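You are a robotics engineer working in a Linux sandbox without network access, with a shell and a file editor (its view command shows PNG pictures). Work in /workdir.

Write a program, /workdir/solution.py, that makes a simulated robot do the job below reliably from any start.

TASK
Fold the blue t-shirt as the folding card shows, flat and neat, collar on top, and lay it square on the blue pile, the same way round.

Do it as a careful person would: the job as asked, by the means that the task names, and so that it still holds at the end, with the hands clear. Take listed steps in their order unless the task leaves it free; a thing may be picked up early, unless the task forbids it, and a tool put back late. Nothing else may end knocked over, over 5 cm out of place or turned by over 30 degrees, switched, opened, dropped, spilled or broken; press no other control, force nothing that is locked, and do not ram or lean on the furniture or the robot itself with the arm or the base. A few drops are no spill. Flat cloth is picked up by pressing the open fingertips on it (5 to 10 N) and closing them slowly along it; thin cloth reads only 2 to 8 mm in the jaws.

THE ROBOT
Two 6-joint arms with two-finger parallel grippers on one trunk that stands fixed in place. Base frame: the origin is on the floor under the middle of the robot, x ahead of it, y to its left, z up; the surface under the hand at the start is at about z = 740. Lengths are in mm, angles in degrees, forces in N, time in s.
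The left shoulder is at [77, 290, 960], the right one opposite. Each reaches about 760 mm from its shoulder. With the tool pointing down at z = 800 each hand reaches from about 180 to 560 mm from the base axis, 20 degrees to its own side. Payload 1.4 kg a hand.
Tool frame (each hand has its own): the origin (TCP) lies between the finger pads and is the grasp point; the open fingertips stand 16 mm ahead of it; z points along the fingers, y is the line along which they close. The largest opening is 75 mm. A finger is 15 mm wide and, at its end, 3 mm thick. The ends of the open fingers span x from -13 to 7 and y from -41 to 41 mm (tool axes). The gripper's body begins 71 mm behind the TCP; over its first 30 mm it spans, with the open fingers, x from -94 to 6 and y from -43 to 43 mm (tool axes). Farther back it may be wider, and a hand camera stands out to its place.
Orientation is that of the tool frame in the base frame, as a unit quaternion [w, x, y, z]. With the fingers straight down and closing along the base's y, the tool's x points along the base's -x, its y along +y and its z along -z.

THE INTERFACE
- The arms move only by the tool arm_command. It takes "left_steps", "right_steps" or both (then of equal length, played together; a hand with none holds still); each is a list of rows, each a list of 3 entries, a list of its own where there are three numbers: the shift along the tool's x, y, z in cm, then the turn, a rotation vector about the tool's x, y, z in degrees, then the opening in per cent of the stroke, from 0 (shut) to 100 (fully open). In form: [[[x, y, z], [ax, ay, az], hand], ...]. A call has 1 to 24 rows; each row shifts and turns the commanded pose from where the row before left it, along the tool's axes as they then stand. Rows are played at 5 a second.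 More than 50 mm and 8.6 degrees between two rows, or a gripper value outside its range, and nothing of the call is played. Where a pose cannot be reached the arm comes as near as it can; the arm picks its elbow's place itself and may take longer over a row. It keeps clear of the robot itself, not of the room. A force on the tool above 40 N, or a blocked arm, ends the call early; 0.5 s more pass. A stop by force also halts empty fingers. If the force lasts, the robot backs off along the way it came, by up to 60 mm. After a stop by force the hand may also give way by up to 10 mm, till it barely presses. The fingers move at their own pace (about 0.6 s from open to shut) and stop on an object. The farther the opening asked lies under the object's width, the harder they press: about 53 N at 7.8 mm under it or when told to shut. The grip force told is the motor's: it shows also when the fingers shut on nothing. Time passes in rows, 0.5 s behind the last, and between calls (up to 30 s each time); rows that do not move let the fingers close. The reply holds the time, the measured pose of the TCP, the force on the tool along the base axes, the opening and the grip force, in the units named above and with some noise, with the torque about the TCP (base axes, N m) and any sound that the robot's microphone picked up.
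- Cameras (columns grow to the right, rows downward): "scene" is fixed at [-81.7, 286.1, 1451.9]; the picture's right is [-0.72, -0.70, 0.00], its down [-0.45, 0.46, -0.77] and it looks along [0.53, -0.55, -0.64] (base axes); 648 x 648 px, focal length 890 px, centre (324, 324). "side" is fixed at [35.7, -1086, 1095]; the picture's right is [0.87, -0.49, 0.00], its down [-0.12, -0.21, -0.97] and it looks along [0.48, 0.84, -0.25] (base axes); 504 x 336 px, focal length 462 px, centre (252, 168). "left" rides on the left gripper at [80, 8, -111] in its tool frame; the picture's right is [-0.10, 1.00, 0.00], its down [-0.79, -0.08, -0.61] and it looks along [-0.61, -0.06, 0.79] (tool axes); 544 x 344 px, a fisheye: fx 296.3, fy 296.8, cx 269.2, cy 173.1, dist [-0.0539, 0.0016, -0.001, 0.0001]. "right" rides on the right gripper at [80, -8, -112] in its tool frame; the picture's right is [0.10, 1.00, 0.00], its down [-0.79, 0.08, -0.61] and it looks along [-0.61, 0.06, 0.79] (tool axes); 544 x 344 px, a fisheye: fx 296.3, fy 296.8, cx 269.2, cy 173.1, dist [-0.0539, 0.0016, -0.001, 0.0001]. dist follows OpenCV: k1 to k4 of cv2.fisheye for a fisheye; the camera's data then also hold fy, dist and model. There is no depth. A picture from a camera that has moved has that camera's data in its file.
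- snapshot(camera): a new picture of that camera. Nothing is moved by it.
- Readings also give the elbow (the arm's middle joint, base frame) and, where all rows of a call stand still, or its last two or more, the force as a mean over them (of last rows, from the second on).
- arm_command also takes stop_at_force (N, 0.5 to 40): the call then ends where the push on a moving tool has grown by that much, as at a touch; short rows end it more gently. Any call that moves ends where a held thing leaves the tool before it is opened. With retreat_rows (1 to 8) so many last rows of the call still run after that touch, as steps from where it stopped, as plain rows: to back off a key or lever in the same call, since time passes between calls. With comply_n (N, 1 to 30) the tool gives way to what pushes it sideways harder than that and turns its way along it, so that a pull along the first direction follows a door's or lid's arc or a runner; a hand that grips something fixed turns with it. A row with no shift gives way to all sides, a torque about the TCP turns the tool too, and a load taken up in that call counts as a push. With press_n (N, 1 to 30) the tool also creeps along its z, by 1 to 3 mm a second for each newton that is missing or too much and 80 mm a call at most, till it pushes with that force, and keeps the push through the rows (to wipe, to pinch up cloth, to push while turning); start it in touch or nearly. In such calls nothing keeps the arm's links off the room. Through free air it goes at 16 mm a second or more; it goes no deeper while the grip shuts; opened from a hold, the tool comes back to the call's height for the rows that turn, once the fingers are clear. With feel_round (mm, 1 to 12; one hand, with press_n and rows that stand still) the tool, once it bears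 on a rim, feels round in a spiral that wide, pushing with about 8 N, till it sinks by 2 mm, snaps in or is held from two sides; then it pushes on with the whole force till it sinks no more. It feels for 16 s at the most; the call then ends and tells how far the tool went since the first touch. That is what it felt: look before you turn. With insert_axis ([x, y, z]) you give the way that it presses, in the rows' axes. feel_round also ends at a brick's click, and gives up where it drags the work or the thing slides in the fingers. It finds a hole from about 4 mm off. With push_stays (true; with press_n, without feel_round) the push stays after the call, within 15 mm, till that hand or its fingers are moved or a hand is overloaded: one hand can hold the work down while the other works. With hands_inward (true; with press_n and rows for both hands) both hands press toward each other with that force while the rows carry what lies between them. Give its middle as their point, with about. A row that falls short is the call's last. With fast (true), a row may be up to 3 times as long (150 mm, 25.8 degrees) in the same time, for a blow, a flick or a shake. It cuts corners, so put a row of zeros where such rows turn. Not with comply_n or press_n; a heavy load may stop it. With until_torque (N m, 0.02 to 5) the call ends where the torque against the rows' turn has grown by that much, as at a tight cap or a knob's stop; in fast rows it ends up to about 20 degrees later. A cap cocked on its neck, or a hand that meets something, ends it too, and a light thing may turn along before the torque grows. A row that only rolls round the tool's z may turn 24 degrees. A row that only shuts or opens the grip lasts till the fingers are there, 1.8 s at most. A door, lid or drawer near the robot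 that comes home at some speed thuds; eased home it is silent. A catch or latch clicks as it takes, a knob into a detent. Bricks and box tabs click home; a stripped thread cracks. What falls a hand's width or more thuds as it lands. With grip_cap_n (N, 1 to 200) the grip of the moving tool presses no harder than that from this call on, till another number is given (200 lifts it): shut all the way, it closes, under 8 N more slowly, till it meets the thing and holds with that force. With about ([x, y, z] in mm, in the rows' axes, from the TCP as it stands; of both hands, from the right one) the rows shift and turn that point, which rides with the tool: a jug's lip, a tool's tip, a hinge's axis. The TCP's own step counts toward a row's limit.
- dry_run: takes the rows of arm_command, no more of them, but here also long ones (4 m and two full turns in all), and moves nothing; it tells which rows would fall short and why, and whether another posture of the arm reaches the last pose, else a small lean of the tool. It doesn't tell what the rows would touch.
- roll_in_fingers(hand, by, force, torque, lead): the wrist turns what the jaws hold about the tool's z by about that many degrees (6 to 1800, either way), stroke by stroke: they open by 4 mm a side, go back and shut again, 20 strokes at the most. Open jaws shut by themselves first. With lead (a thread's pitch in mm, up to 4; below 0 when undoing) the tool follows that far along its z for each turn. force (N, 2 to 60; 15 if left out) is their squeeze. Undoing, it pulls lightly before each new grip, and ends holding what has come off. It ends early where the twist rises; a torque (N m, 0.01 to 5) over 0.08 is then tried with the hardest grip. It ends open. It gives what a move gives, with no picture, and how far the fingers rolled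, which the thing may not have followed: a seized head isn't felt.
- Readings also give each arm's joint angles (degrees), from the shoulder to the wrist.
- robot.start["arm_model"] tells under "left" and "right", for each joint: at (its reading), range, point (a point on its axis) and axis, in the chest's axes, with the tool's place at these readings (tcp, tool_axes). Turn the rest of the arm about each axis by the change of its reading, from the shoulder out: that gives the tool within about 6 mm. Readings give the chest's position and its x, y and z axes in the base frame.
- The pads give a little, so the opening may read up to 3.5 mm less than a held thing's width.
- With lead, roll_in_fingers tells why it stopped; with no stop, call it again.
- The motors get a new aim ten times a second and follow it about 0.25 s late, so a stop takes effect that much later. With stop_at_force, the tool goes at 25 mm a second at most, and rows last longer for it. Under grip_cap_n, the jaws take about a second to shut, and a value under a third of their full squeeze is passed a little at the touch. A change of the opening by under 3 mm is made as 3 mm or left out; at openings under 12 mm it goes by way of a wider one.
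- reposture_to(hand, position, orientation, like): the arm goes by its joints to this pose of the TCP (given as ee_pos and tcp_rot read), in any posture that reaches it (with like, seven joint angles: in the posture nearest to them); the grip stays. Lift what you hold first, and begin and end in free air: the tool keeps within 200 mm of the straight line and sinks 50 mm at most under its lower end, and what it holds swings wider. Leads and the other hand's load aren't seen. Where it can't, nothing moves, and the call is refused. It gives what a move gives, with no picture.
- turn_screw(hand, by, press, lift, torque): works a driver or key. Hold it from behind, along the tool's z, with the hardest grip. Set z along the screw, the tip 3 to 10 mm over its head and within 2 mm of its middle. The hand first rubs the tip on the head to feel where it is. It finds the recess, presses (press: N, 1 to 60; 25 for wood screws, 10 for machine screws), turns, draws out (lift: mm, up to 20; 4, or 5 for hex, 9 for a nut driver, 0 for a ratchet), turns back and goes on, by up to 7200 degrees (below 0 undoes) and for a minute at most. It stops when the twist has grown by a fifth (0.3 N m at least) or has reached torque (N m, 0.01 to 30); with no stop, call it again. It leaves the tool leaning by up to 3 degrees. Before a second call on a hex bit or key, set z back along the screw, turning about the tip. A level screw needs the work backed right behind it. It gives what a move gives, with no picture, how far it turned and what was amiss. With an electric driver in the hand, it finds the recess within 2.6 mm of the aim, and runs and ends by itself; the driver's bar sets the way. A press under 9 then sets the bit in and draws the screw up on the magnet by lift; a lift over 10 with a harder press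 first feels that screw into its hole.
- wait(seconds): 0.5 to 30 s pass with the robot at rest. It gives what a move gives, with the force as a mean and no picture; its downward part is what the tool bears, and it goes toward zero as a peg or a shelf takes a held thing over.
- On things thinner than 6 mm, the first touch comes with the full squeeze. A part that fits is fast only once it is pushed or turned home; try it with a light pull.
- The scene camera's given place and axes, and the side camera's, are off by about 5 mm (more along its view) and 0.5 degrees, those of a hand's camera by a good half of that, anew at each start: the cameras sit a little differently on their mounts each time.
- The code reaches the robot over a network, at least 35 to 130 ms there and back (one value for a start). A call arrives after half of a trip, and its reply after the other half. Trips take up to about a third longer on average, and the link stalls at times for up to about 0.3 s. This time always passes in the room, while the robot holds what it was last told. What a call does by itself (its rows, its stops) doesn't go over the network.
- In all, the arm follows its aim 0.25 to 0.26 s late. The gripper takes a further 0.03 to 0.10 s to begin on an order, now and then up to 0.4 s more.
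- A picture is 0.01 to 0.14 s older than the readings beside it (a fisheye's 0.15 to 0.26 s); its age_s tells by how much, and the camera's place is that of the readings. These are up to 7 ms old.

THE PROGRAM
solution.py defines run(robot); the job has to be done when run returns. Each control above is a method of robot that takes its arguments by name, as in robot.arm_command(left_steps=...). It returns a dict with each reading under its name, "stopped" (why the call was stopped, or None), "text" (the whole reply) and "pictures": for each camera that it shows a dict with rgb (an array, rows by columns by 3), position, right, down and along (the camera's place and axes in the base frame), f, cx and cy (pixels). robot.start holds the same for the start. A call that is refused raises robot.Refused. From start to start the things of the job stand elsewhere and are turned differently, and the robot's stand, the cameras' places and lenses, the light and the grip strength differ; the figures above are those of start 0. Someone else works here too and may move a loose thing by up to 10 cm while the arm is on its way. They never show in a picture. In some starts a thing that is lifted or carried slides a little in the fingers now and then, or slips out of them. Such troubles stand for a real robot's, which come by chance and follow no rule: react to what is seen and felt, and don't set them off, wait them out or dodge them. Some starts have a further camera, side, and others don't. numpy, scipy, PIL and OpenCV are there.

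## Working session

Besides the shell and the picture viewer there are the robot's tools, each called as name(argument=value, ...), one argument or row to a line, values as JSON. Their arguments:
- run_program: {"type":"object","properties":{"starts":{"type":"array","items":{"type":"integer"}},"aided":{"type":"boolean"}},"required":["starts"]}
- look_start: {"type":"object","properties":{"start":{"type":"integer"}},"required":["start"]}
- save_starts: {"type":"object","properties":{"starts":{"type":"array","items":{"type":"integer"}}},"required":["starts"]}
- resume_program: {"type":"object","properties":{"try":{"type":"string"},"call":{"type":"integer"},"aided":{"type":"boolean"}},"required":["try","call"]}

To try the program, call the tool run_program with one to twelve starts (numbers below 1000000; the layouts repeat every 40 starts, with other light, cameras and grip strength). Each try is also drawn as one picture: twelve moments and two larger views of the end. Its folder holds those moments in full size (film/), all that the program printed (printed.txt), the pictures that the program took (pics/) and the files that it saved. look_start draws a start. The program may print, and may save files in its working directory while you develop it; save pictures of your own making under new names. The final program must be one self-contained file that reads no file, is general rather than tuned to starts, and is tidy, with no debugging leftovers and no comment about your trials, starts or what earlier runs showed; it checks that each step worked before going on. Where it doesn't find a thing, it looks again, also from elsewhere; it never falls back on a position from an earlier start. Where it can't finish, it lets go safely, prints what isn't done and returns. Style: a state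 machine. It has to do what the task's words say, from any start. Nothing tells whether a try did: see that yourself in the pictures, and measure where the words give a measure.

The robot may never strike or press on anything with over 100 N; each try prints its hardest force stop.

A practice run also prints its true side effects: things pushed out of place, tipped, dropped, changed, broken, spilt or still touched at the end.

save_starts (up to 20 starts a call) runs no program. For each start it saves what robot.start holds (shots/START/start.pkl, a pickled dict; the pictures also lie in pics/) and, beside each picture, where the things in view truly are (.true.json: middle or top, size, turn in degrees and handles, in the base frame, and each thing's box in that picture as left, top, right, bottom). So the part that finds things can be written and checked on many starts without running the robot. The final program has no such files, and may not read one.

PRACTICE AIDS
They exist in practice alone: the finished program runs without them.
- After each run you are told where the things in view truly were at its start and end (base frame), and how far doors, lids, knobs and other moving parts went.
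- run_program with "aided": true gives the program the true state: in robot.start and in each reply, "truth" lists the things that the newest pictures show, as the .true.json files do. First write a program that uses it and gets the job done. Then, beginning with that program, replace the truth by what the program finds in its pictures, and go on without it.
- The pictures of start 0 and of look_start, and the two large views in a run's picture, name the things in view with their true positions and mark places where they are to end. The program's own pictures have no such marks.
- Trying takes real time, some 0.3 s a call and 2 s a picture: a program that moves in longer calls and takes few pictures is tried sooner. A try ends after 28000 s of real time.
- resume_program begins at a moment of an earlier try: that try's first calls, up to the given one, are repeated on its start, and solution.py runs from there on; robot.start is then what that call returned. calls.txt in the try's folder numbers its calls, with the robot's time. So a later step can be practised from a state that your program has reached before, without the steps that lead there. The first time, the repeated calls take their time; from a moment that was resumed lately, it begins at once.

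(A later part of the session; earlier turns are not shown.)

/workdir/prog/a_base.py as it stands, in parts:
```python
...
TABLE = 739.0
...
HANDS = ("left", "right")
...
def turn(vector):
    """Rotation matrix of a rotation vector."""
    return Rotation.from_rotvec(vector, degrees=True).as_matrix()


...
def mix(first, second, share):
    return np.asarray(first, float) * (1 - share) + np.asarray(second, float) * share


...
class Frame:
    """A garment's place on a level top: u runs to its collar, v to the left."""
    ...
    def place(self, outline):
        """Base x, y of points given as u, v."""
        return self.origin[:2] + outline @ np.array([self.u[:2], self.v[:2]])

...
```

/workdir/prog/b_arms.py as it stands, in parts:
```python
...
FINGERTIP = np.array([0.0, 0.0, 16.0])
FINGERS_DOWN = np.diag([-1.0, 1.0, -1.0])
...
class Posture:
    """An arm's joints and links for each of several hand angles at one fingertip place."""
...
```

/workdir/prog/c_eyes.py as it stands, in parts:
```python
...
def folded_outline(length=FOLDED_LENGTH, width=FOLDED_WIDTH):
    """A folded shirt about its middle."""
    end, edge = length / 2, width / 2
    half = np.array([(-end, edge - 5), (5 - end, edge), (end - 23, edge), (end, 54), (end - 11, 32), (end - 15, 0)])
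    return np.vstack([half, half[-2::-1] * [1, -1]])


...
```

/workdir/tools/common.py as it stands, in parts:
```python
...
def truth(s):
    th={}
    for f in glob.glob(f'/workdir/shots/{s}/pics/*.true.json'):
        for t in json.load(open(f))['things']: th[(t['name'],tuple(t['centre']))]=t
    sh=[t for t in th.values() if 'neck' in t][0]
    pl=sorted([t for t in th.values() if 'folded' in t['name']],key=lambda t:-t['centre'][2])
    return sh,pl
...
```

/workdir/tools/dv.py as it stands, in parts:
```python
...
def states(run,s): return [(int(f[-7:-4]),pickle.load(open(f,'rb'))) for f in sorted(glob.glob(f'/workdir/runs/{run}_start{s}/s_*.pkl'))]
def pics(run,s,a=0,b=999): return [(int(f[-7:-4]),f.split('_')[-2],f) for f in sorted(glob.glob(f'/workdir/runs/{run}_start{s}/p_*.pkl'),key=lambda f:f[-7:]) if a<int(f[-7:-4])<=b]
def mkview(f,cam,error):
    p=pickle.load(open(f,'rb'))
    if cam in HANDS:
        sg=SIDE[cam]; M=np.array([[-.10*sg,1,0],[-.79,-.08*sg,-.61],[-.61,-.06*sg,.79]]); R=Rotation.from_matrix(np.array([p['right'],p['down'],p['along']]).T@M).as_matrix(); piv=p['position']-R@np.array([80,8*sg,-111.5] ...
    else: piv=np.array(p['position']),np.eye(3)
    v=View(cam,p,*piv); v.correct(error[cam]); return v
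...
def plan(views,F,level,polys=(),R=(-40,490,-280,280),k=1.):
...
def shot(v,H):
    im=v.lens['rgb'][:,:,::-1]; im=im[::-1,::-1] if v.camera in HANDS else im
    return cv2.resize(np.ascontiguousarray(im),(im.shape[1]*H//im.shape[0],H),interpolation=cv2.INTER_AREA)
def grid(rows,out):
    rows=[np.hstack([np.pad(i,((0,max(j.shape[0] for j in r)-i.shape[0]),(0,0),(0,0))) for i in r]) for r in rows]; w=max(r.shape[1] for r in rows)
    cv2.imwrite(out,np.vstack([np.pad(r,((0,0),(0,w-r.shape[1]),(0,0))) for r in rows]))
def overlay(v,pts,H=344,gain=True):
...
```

View /workdir/v/a3.png

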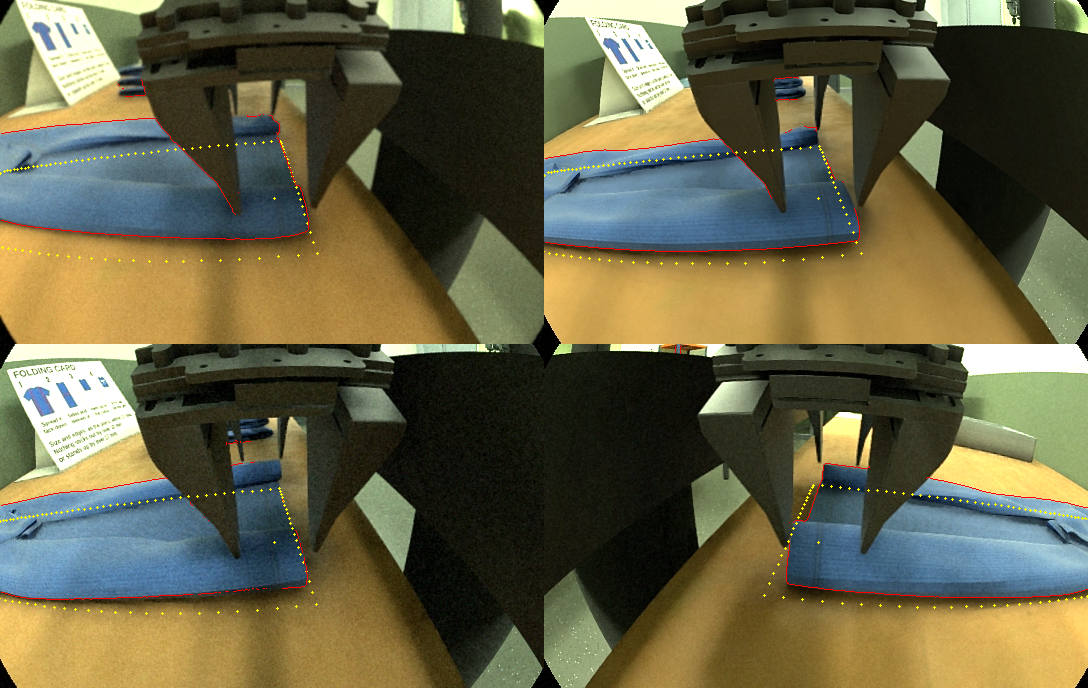

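```bash
cd /workdir; grep -v "search\|travel\|let_go" runs/017_start32/log.txt | cut -c1-215 | sed -n 3,26p; echo; grep -v "search\|travel\|let_go" runs/017_start24/log.txt | cut -c1-215 | awk '/fold_hem/{k++} k>=3' | head -70
```

```text
 shirt [307.5 42.6] 8.8 () {} None
 T survey own [[-2, -171, 3], [-1, 161, 3], [346, 245, 4], [344, -259, 4]] neck [434, -7, 3] corners [[-2, -171], [344, -259], [346, 245], [-1, 161]] top 10
 pile [429.8 -301.7] -16.9 ERR (array([11.4, -3.3]), 1.1)
== draw_near call 4 t1 real16
 #6 push t12 | r [279 -67 741] A[61 0 0] e[15 7 4] r[-1 3 -2] F[5 2 4] g60.2 | l [276 193 741] A[-59 0 0] e[32 -20 3] r[-0 7 3] F[5 -3 3] g59.8 
== inspect_shirt call 7 t13 real84
 shirt [271.4 66.7] -0.2 () {1: array([92., 92]), -1: array([92., 92])} None
 T inspect_shirt own [[0, -171, 3], [0, 154, 3], [347, 247, 3], [345, -258, 4]] neck [435, -5, 3] corners [[0, -171], [345, -258], [347, 247], [0, 154]] top 12
== fold_side call 11 t16 real94
 #13 pinch t22 | r [607 -183 762] A[-15 21 0] e[1 1 6] r[1 1 -0] F[0 1 2] g34.3 
 shift right -4.0
 #15 pinch t24 | r [607 -187 741] A[-15 21 0] e[1 1 6] r[1 1 -0] F[-4 -1 11] g33.9 
 #16 pinch t26 | r [611 -171 741] A[-15 22 0] e[-1 -5 7] r[-1 -0 -1] F[-4 -2 10] g1.8 
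 #17 lay_over t30 | r [621 108 749] A[12 48 19] e[8 3 22] r[0 2 1] F[-6 -5 4] g1.8 
 #18 lay_over t33 | r [622 138 819] A[12 54 23] e[2 3 2] r[1 1 -0] F[4 4 -1] g32.2 
== inspect_shirt call 18 t33 real191
 shirt [293.6 58 ] 4.4 (-1,) {1: array([92., 92]), -1: array([104.9, 85 ])} None
 T inspect_shirt own [[-3, -102, 8], [-3, 161, 3], [345, 242, 3], [340, 35, 12]] neck [424, -3, 3] corners [[-1, -117], [412, -103], [345, 242], [-3, 161]] top 23
== fold_side call 22 t35 real201
 #24 pinch t42 | l [610 331 762] A[19 19 0] e[6 -1 8] r[1 1 -1] F[1 0 2] g33.9 
 shift left None
== inspect_shirt call 26 t44 real214
 shirt [294.8 52.7] 5.0 (-1,) {1: array([92., 92]), -1: array([100.2, 86.7])} None
 T inspect_shirt own [[-5, -97, 8], [-2, 166, 3], [342, 246, 2], [341, 37, 12]] neck [424, -3, 3] corners [[-3, -112], [410, -102], [342, 246], [-2, 166]] top 23

== fold_hem call 42 t66 real303
 #44 pinch t73 | r [238 -75 769] A[93 30 0] e[-3 -3 -3] r[1 -1 0] F[-1 1 2] g36.0 | l [230 70 769] A[-87 30 0] e[-2 3 -4] r[-1 -1 0] F[-0 1 2] g35.8 
 shift left None
== inspect_shirt call 46 t74 real320
 shirt [211.9 -4.3] 3.4 (1, -1) {1: array([97.4, 99.8]), -1: array([96.1, 83.9])} None
 T inspect_shirt own [[-5, -63, 9], [8, 77, 7], [348, -52, 19], [338, 43, 17]] neck [429, -2, 3] corners [[-3, -94], [420, -89], [424, 89], [1, 95]] top 28
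== fold_hem call 50 t78 real328
 #52 pinch t85 | r [238 -75 769] A[93 30 0] e[-2 -4 -3] r[1 -1 -0] F[-0 2 1] g36.2 | l [230 70 769] A[-87 30 0] e[-4 2 -2] r[-1 -1 -0] F[-1 -1 2] g35.8 
 shift left 0.0
 shift right 4.0
 #55 pinch t86 | r [242 -75 742] A[93 30 0] e[-0 3 2] r[1 0 -1] F[-4 -4 26] g35.8 | l [230 70 742] A[-87 30 0] e[1 0 3] r[-1 -0 -0] F[-5 5 28] g35.5 
 #56 pinch t89 | r [251 -74 742] A[93 30 0] e[5 6 3] r[0 -0 -1] F[-4 -3 20] g6.5 | l [239 71 742] A[-87 30 0] e[7 -3 4] r[-0 0 1] F[-4 5 24] g7.4 
 #57 lay_over t93 | r [588 -47 772] A[93 30 -15] e[-4 3 2] r[0 0 0] F[-1 0 2] g3.1 | l [579 98 772] A[-87 30 15] e[-1 -2 1] r[-1 0 -0] F[0 -0 2] g6.5 
 #58 lay_over t95 | r [588 -47 842] A[93 30 -15] e[3 0 7] r[0 1 -1] F[6 2 1] g28.3 | l [579 98 842] A[-87 30 15] e[4 -1 6] r[0 1 1] F[4 -1 1] g27.5 
== inspect_bundle call 58 t95 real427
 bundle [539.7 16.7] 5.5 [217.9 190.3]
 T inspect_bundle own [[76, -59, 42], [77, 71, 25], [15, -54, 12], [10, 42, 14]] neck [100, -7, 3] corners [[-103, -89], [92, -89], [98, 84], [-105, 98]] top 49
== turn_bundle call 62 t98 real466
 #64 push t108 | l [396 -24 751] A[-44 0 0] e[10 0 -1] r[1 2 1] F[7 -4 4] g74.5 
== inspect_bundle call 65 t109 real539
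 bundle [412.6 -19.2] 7.0 [214.1 190.8]
 T inspect_bundle own [[79, -63, 40], [79, 67, 26], [17, -55, 14], [12, 41, 13]] neck [102, -8, 3] corners [[-99, -91], [95, -90], [100, 84], [-102, 96]] top 46
== turn_bundle call 69 t111 real546
 #72 push t121 | r [396 -24 751] A[89 0 0] e[-0 6 0] r[-0 2 0] F[2 3 8] g74.9 
== inspect_bundle call 73 t122 real621
 bundle [385.1 -15.6] 101.9 [213.6 187.8]
 T inspect_bundle own [[84, -65, 36], [75, 70, 24], [18, -54, 14], [10, 43, 13]] neck [102, -6, 3] corners [[-104, 96], [-99, -91], [95, -88], [98, 86]] top 42
== turn_bundle call 77 t126 real629
 #79 push t135 | r [396 -24 751] A[80 0 0] e[-10 -6 -2] r[-1 -1 2] F[2 3 7] g74.9 
== inspect_bundle call 80 t137 real694
 bundle [373.4 -29.6] 179.9 [226.4 187.3]
 T inspect_bundle own [[86, -64, 35], [69, 70, 24], [16, -55, 13], [5, 40, 13]] neck [99, -6, 3] corners [[93, 86], [-109, 91], [-102, -96], [94, -89]] top 38
== find_pile call 84 t140 real702
 pile [348.8 -358.5] 20.1 ERR (array([15.1, 1.7]), 1.1)
== lay_on_pile call 89 t145 real709
 #91 pinch t150 | r [478 -101 784] A[90 28 0] e[-4 -1 -1] r[1 -0 0] F[-0 0 2] g43.0 | l [478 42 784] A[-90 34 0] e[1 2 -3] r[-1 -0 -0] F[1 0 1] g43.6 
 shift left -1.0
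 shift right -9.0
 #94 pinch t152 | r [487 -101 747] A[90 28 0] e[-1 2 2] r[1 -0 0] F[-1 -0 12] g43.0 | l [479 42 747] A[-90 34 0] e[-1 -0 2] r[-1 0 0] F[-0 2 13] g43.6 
 #95 pinch t154 | r [476 -101 747] A[90 28 0] e[5 5 2] r[1 1 -0] F[3 1 9] g7.6 | l [468 42 747] A[-90 34 0] e[3 -1 3] r[0 1 0] F[3 0 10] g6.8 
 #96 carry t157 | r [382 -103 1057] A[90 30 -2] e[0 5 5] r[-0 1 -0] F[-0 -0 -2] g6.7 | l [382 44 1057] A[-90 34 0] e[3 -1 2] r[0 1 1] F[-0 -0 -2] g2.5 
 #97 carry t161 | r [489 -386 1050] A[97 8 -19] e[-6 6 -4] r[1 1 1] F[-6 2 -2] g6.5 | l [438 -247 1050] A[-68 64 2] e[-4 3 -7] r[-1 -1 -1] F[-5 6 -3] g2.3 
 T hang own [[98, 107, 44], [104, -86, 69], [116, 19, 82], [103, 48, 50]] neck [126, 3, 29] corners [[80, -94], [154, -103], [173, 116], [87, 122]] top 258
 tips [array([132., 82., 242]), array([135., -62., 245])]
 #99 carry t167 | r [284 -461 822] A[86 -2 14] e[-4 6 -1] r[1 2 1] F[1 1 4] g6.5 | l [233 -322 822] A[-76 42 -2] e[4 1 4] r[0 0 1] F[0 -1 2] g2.3 
 T lay own [[52, 95, -31], [39, -95, 3], [60, 8, 1], [86, 61, 5]] neck [117, -4, 0] corners [[-102, -87], [88, -123], [91, 113], [-92, 101]] top 35
 tips [array([-78., 73., 24]), array([-82., -66., 19])]
 #101 lay_on_pile t174 | r [294 -500 902] A[83 -8 17] e[1 1 -0] r[1 1 -0] F[0 1 -2] g36.2 | l [216 -286 902] A[-77 42 -4] e[0 -1 5] r[0 0 -0] F[2 -5 2] g36.2 
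== inspect_pile call 101 t174 real881
 T FINAL own [[52, 95, -31], [41, -96, 2], [60, 9, 1], [87, 62, 4]] neck [118, -4, 0] corners [[-111, -89], [90, -122], [108, 95], [-105, 92]] top 36
 piles [([335.0, -365.0, 792.0], -71.0), ([346.0, -364.0, 771.0], -70.0), ([338.0, -359.0, 750.0], -72.0)]
END t182 real892 []
```

```bash
cd /workdir; cat > tools/t14.py <<'E'
from dv import *
rows=[]
for s in (24,7):
    S=states('017',s); err=S[-1][1]['eyes']['error']; P=pics('017',s)
    L=[f for n,c,f in P if 'inspect_bundle_right' in f]; L=[L[0],L[-2],L[-1]]+[f for n,c,f in P if 'hover' in f][-1:]
    rows.append([overlay(mkview(f,f.split('_')[-2],err),np.zeros((1,3)),200) for f in L])
    L=[f for n,c,f in P if 'p_hang' in f or 'p_lay' in f or 'p_end' in f][:4]+[f for n,c,f in P if 'inspect_pile_right' in f][:1]
    rows.append([shot(mkview(f,f.split('_')[-2],dict(err,side=np.zeros(6))),220) for f in L])
grid(rows,'v/a3.png')
E
python3 tools/t14.py
```

```text
(no output)
```

View /workdir/v/a3.png

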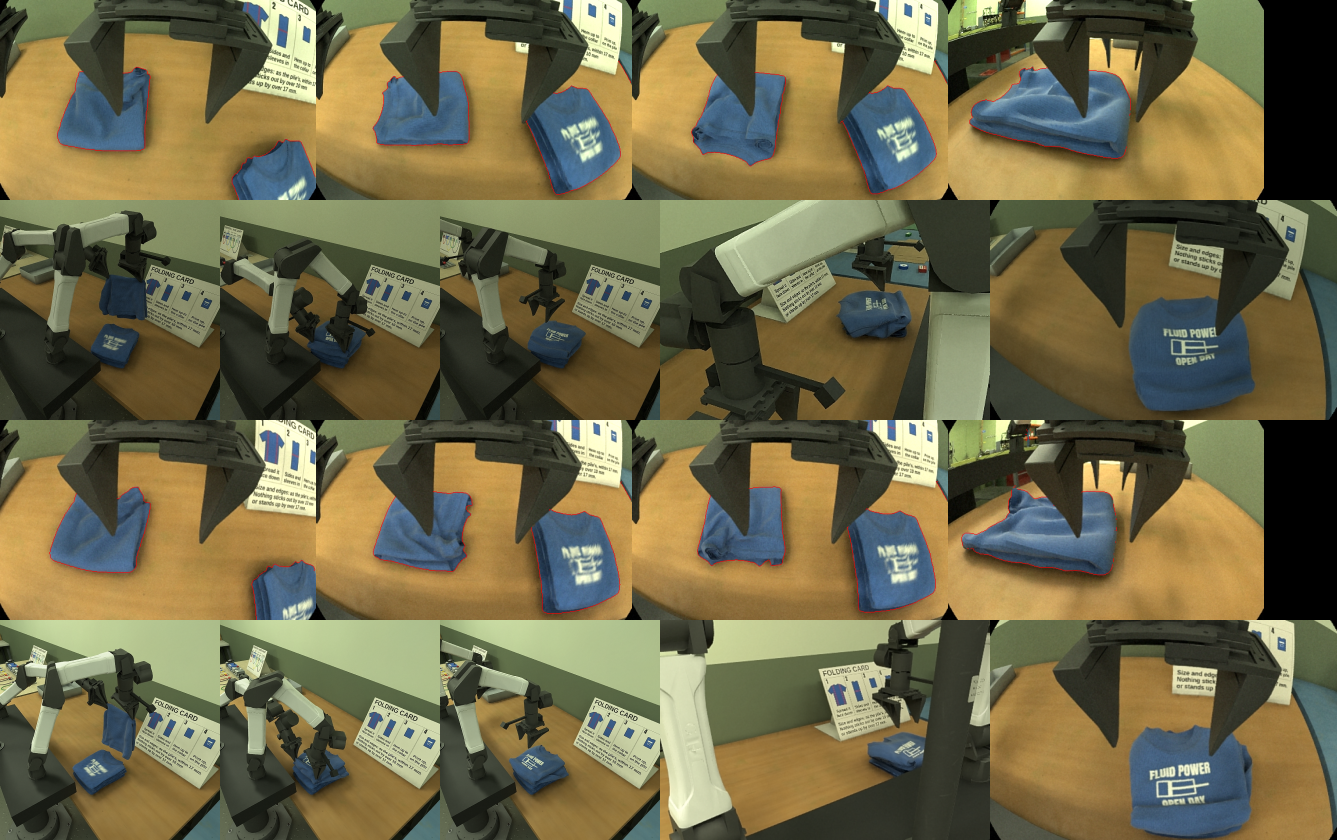

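```bash
cd /workdir; cat > tools/t14.py <<'E'
from dv import *
r=[]
for s in (24,7):
    S=states('017',s); err=S[-1][1]['eyes']['error']; P=pics('017',s); V=[mkview(f,c,err) for n,c,f in P if 'find_pile' in f]; t=truth(s)[1][0]; F=Frame(t['centre'],t['yaw']+90)
    for z in(6,58): r.append(plan(V,F,TABLE+z,[F.place(folded_outline())],(-150,170,-130,130),1.25))
FING=np.array([(x,y,z) for x,y,z in[(10,-2,19),(10,6,19),(-16,-2,19),(-16,6,19),(0,-2,-45),(-90,-2,-45),(0,34,-45),(-60,50,-45)]],float)
r2=[]
for pat,g in(('inspect_bundle_right',75),('hover_left',44)):
    f=[f for n,c,f in P if pat in f][-1]; v=mkview(f,f.split('_')[-2],{h:np.zeros(6) for h in HANDS})
    pts=np.vstack([np.array([mix(a,b,s) for a in FING for b in FING for s in(0,.25,.5)])*[1,sg,1]+[0,sg*g/2,0] for sg in(1,-1)]); r2.append(overlay(v,v.pivot+pts@v.pivot_axes.T))
grid([r,r2],'v/a3.png')
E
python3 tools/t14.py
```

```text
(no output)
```

View /workdir/v/a3.png

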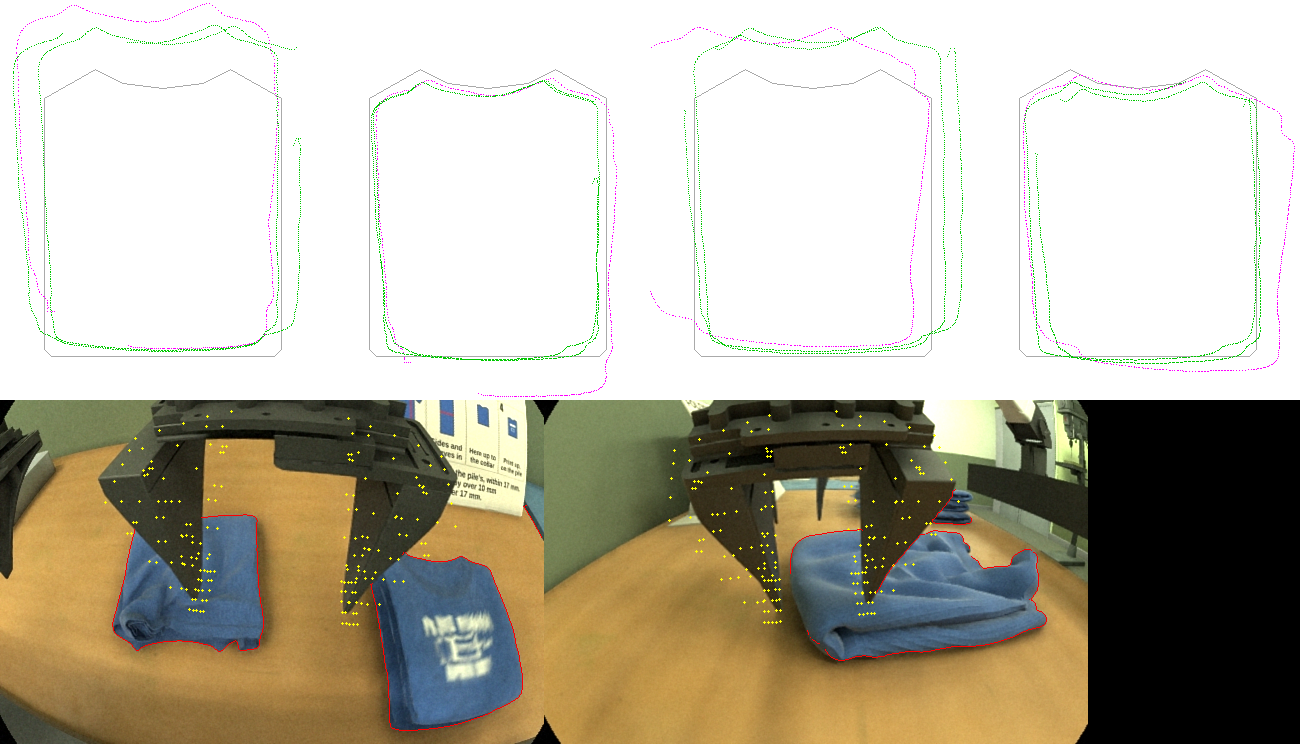

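```bash
cd /workdir; grep -B4 -A2 "  ! \| ! \|CUT" runs/017_start32/log.txt | cut -c1-200 | head -30; grep -h " ! " runs/017_start{35,7,24,25,3}/log.txt | cut -c1-170; grep "shift\|lay_over\| shirt \|push" runs/017_start35/log.txt | cut -c1-150 | head -14
```

```text
 #32 pinch t52 | l [609 327 762] A[20 19 0] e[-2 -1 -3] r[1 -0 0] F[3 -0 1] g33.9 
 shift left -3.0
 #34 pinch t54 | l [608 330 741] A[20 17 0] e[-17 -2 -25] r[1 -4 1] F[2 -1 4] g33.9 
 #35 pinch t56 | l [614 314 741] A[20 20 0] e[12 6 10] r[1 3 -1] F[-4 0 6] g1.0 
 ! stopped in row 9 (left hand): the force on the tool passed its limit at 40 N (the readings are from after the stop); the commanded pose is now the measured one
 #36 lay_over t59 | l [628 189 840] A[6 27 -4] e[0 0 0] r[0 0 0] F[4 -1 -1] g1.0 CUT
 ! left hand out of reach, approached as far as the arm can: row 6 (row 6: the arm can't take that pose from this posture; short by 7.0 mm and 2.0 degrees)
 #38 put_back t63 | l [614 314 749] A[20 20 0] e[-3 0 13] r[0 0 0] F[-9 -0 7] g1.0 
 #39 let_go t65 | l [614 314 819] A[20 20 -2] e[-9 5 -12] r[1 -2 2] F[4 0 -1] g36.0 
--
 shirt [296.4 37.3] 6.0 (-1,) {1: array([92., 92]), -1: array([94.7, 83.4])} None
 T inspect_shirt own [[-7, -80, 8], [-4, 181, 3], [319, 241, 6], [337, 50, 12]] neck [422, 14, 3] corners [[-5, -96], [412, -86], [350, 224], [-4, 181]] top 24
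== fold_side call 51 t77 real495
 #52 travel t83 | r [290 -310 910] A[0 0 0] e[3 -2 1] r[-0 -0 -0] F[4 -1 1] g74.9 | l [608 311 819] A[21 20 0] e[-9 5 -16] r[1 -2 2] F[-5 -1 -0] g33.9 
 ! stopped in row 3 (left hand): the arm was blocked; the commanded pose is now the measured one
 #53 pinch t85 | l [612 315 770] A[22 19 0] e[0 0 0] r[0 0 0] F[-2 -1 1] g33.9 CUT
 shift left None
 ! left hand out of reach, approached as far as the arm can: row 5 (row 5: the arm can't take that pose from this posture; short by 24.0 mm and 1.0 degrees)
 #55 let_go t86 | l [612 315 840] A[22 22 -0] e[-5 0 -33] r[1 -3 1] F[-1 -0 -0] g37.1 
== inspect_shirt call 55 t86 real511
--
 shirt [301.7 53 ] 5.1 (-1,) {1: array([92., 92]), -1: array([103.4, 87.1])} None
 T inspect_shirt own [[-12, -95, 8], [-13, 166, 3], [309, 231, 6], [329, 40, 12]] neck [415, 5, 3] corners [[-10, -112], [407, -94], [340, 215], [-13, 166]] top 24
== fold_side call 59 t89 real520
GIVEUP could not fold the left sleeve in
 ! left hand out of reach, approached as far as the arm can: row 4 (row 4: joint 4 at its end (1 is at the shoulder); short by 13.0 mm and 1.0 degrees)
 #60 let_go t93 | r [316 -37 1009] A[0 6 6] e[9 2 1] r[-2 -1 0] F[0 1 0] g74.9 | l [316 233 1009] A[0 4 0] e[-3 -4 -6] r[0 -2 -0] F[1 0 0] g74.9 
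 #61 travel t96 | r [290 -310 910] A[0 0 0] e[2 -5 1] r[-1 -1 -1] F[2 -2 1] g74.9 | l [300 330 910] A[0 0 0] e[0 -2 4] r[-1 1 -0] F[0 0 1] g74.9 
 ! stopped in row 5 (left hand): the held thing left the tool; the commanded pose is now the measured one
 shirt [324.7 102.1] -1.2 () {} None
 #6 push t12 | r [291 -86 741] A[63 0 0] e[14 8 2] r[1 2 -2] F[3 4 3] g59.0 | l [278 173 741] A[-57 2 0] e[12 3 2] r[1 1 3] F[3 -0 3] g59.0 
 shirt [269.5 53.7] 2.3 () {1: array([92., 92]), -1: array([92., 92])} None
 shift right 0.0
 #17 lay_over t30 | r [617 106 749] A[16 47 18] e[7 2 18] r[-0 2 0] F[-6 -5 4] g2.6 
 #18 lay_over t32 | r [617 136 819] A[16 52 21] e[4 2 5] r[-0 1 1] F[4 3 -0] g31.7 
 shirt [297.9 46.2] 6.8 (-1,) {1: array([92., 92]), -1: array([88.2, 74.9])} None
 shift left 13.0
 shirt [292.9 44.1] 7.6 (-1,) {1: array([92., 92]), -1: array([88.6, 79.9])} None
 shift left 14.0
 #38 lay_over t63 | l [642 68 749] A[-3 32 -10] e[1 0 7] r[0 0 -0] F[-9 5 3] g1.9 
 #39 lay_over t65 | l [647 39 819] A[-3 38 -12] e[2 -0 -0] r[0 0 -0] F[-1 0 -1] g32.2 
 shirt [295.2 58.5] 5.8 (1, -1) {1: array([104.6, 98.2]), -1: array([104.6, 94.2])} None
 shift left 3.0
```

```bash
cd /workdir; sed -n '/call 30 /,/#36/p' runs/017_start32/log.txt | cut -c1-200 | tail -12; sed -n 28,38p runs/017_start32/calls.txt | tr '\n' ';'; ls runs/017_start32/film; python3 -c "
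import cv2,glob
f=sorted(glob.glob('runs/017_start32/film/*'));ims=[cv2.imread(x) for x in f[5:11]];import numpy as np
ims=[cv2.resize(i,(420,420*i.shape[0]//i.shape[1])) for i in ims];cv2.imwrite('v/a3.png',np.vstack([np.hstack(ims[:3]),np.hstack(ims[3:6])]))"
```

```text
== fold_side call 30 t46 real222
 #31 travel t51 | r [290 -310 910] A[0 0 0] e[2 -0 1] r[0 0 0] F[4 -0 1] g74.9 | l [609 327 819] A[20 20 0] e[-1 -1 -5] r[1 -1 0] F[-1 -0 -0] g33.9 
 #32 pinch t52 | l [609 327 762] A[20 19 0] e[-2 -1 -3] r[1 -0 0] F[3 -0 1] g33.9 
 shift left -3.0
 #34 pinch t54 | l [608 330 741] A[20 17 0] e[-17 -2 -25] r[1 -4 1] F[2 -1 4] g33.9 
 #35 pinch t56 | l [614 314 741] A[20 20 0] e[12 6 10] r[1 3 -1] F[-4 0 6] g1.0 
 ! stopped in row 9 (left hand): the force on the tool passed its limit at 40 N (the readings are from after the stop); the commanded pose is now the measured one
 #36 lay_over t59 | l [628 189 840] A[6 27 -4] e[0 0 0] r[0 0 0] F[4 -1 -1] g1.0 CUT
28 46.1 s snapshot;29 46.2 s snapshot;30 46.3 s snapshot;31 51.0 s arm_command;32 52.3 s arm_command;33 52.4 s snapshot;34 53.9 s arm_command;35 56.3 s arm_command;36 59.1 s arm_command;37 61.0 s arm_command;38 62.8 s arm_command;00_0s.png
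01_8s.png
02_16s.png
03_30s.png
04_36s.png
05_46s.png
06_59s.png
07_67s.png
08_77s.png
09_89s.png
10_96s.png
11_96s.png
```

View /workdir/v/a3.png

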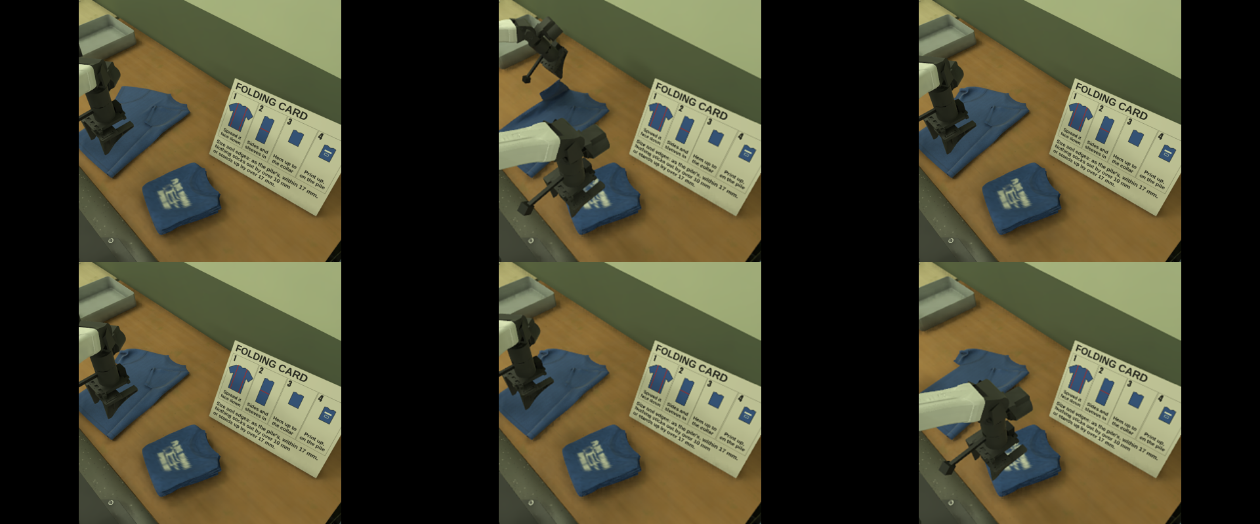

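```bash
cd /workdir; cat > tools/t15.py <<'E'
from dv import *
sk=turn(np.array([2.5,-3.7,.3]))
for tip,A in(((609,327,762),(20,19,0)),((608,330,741),(20,17,0)),((614,314,741),(20,20,0))):
    P=Posture('left',np.array(tip,float),A); R=P.axes[0]@sk.T; y,l,t=Rotation.from_matrix(R@FINGERS_DOWN).as_euler('ZXY',degrees=True)
    Q=Posture('left',P.tcp[0]+R@FINGERTIP,(y,-t,l)); print(P.stretch,Q.stretch,Q.joints)
E
python3 tools/t15.py
```

```text
[493.2] [511.4] [[  1.9  75.5  15.7  61.2   7.1 -17.9]]
[498.9] [517.1] [[  2.4  85.5   0.   68.8   6.4 -17.6]]
[491.7] [510.] [[  0.4  76.8  17.9  56.9   7.7 -19.3]]
```

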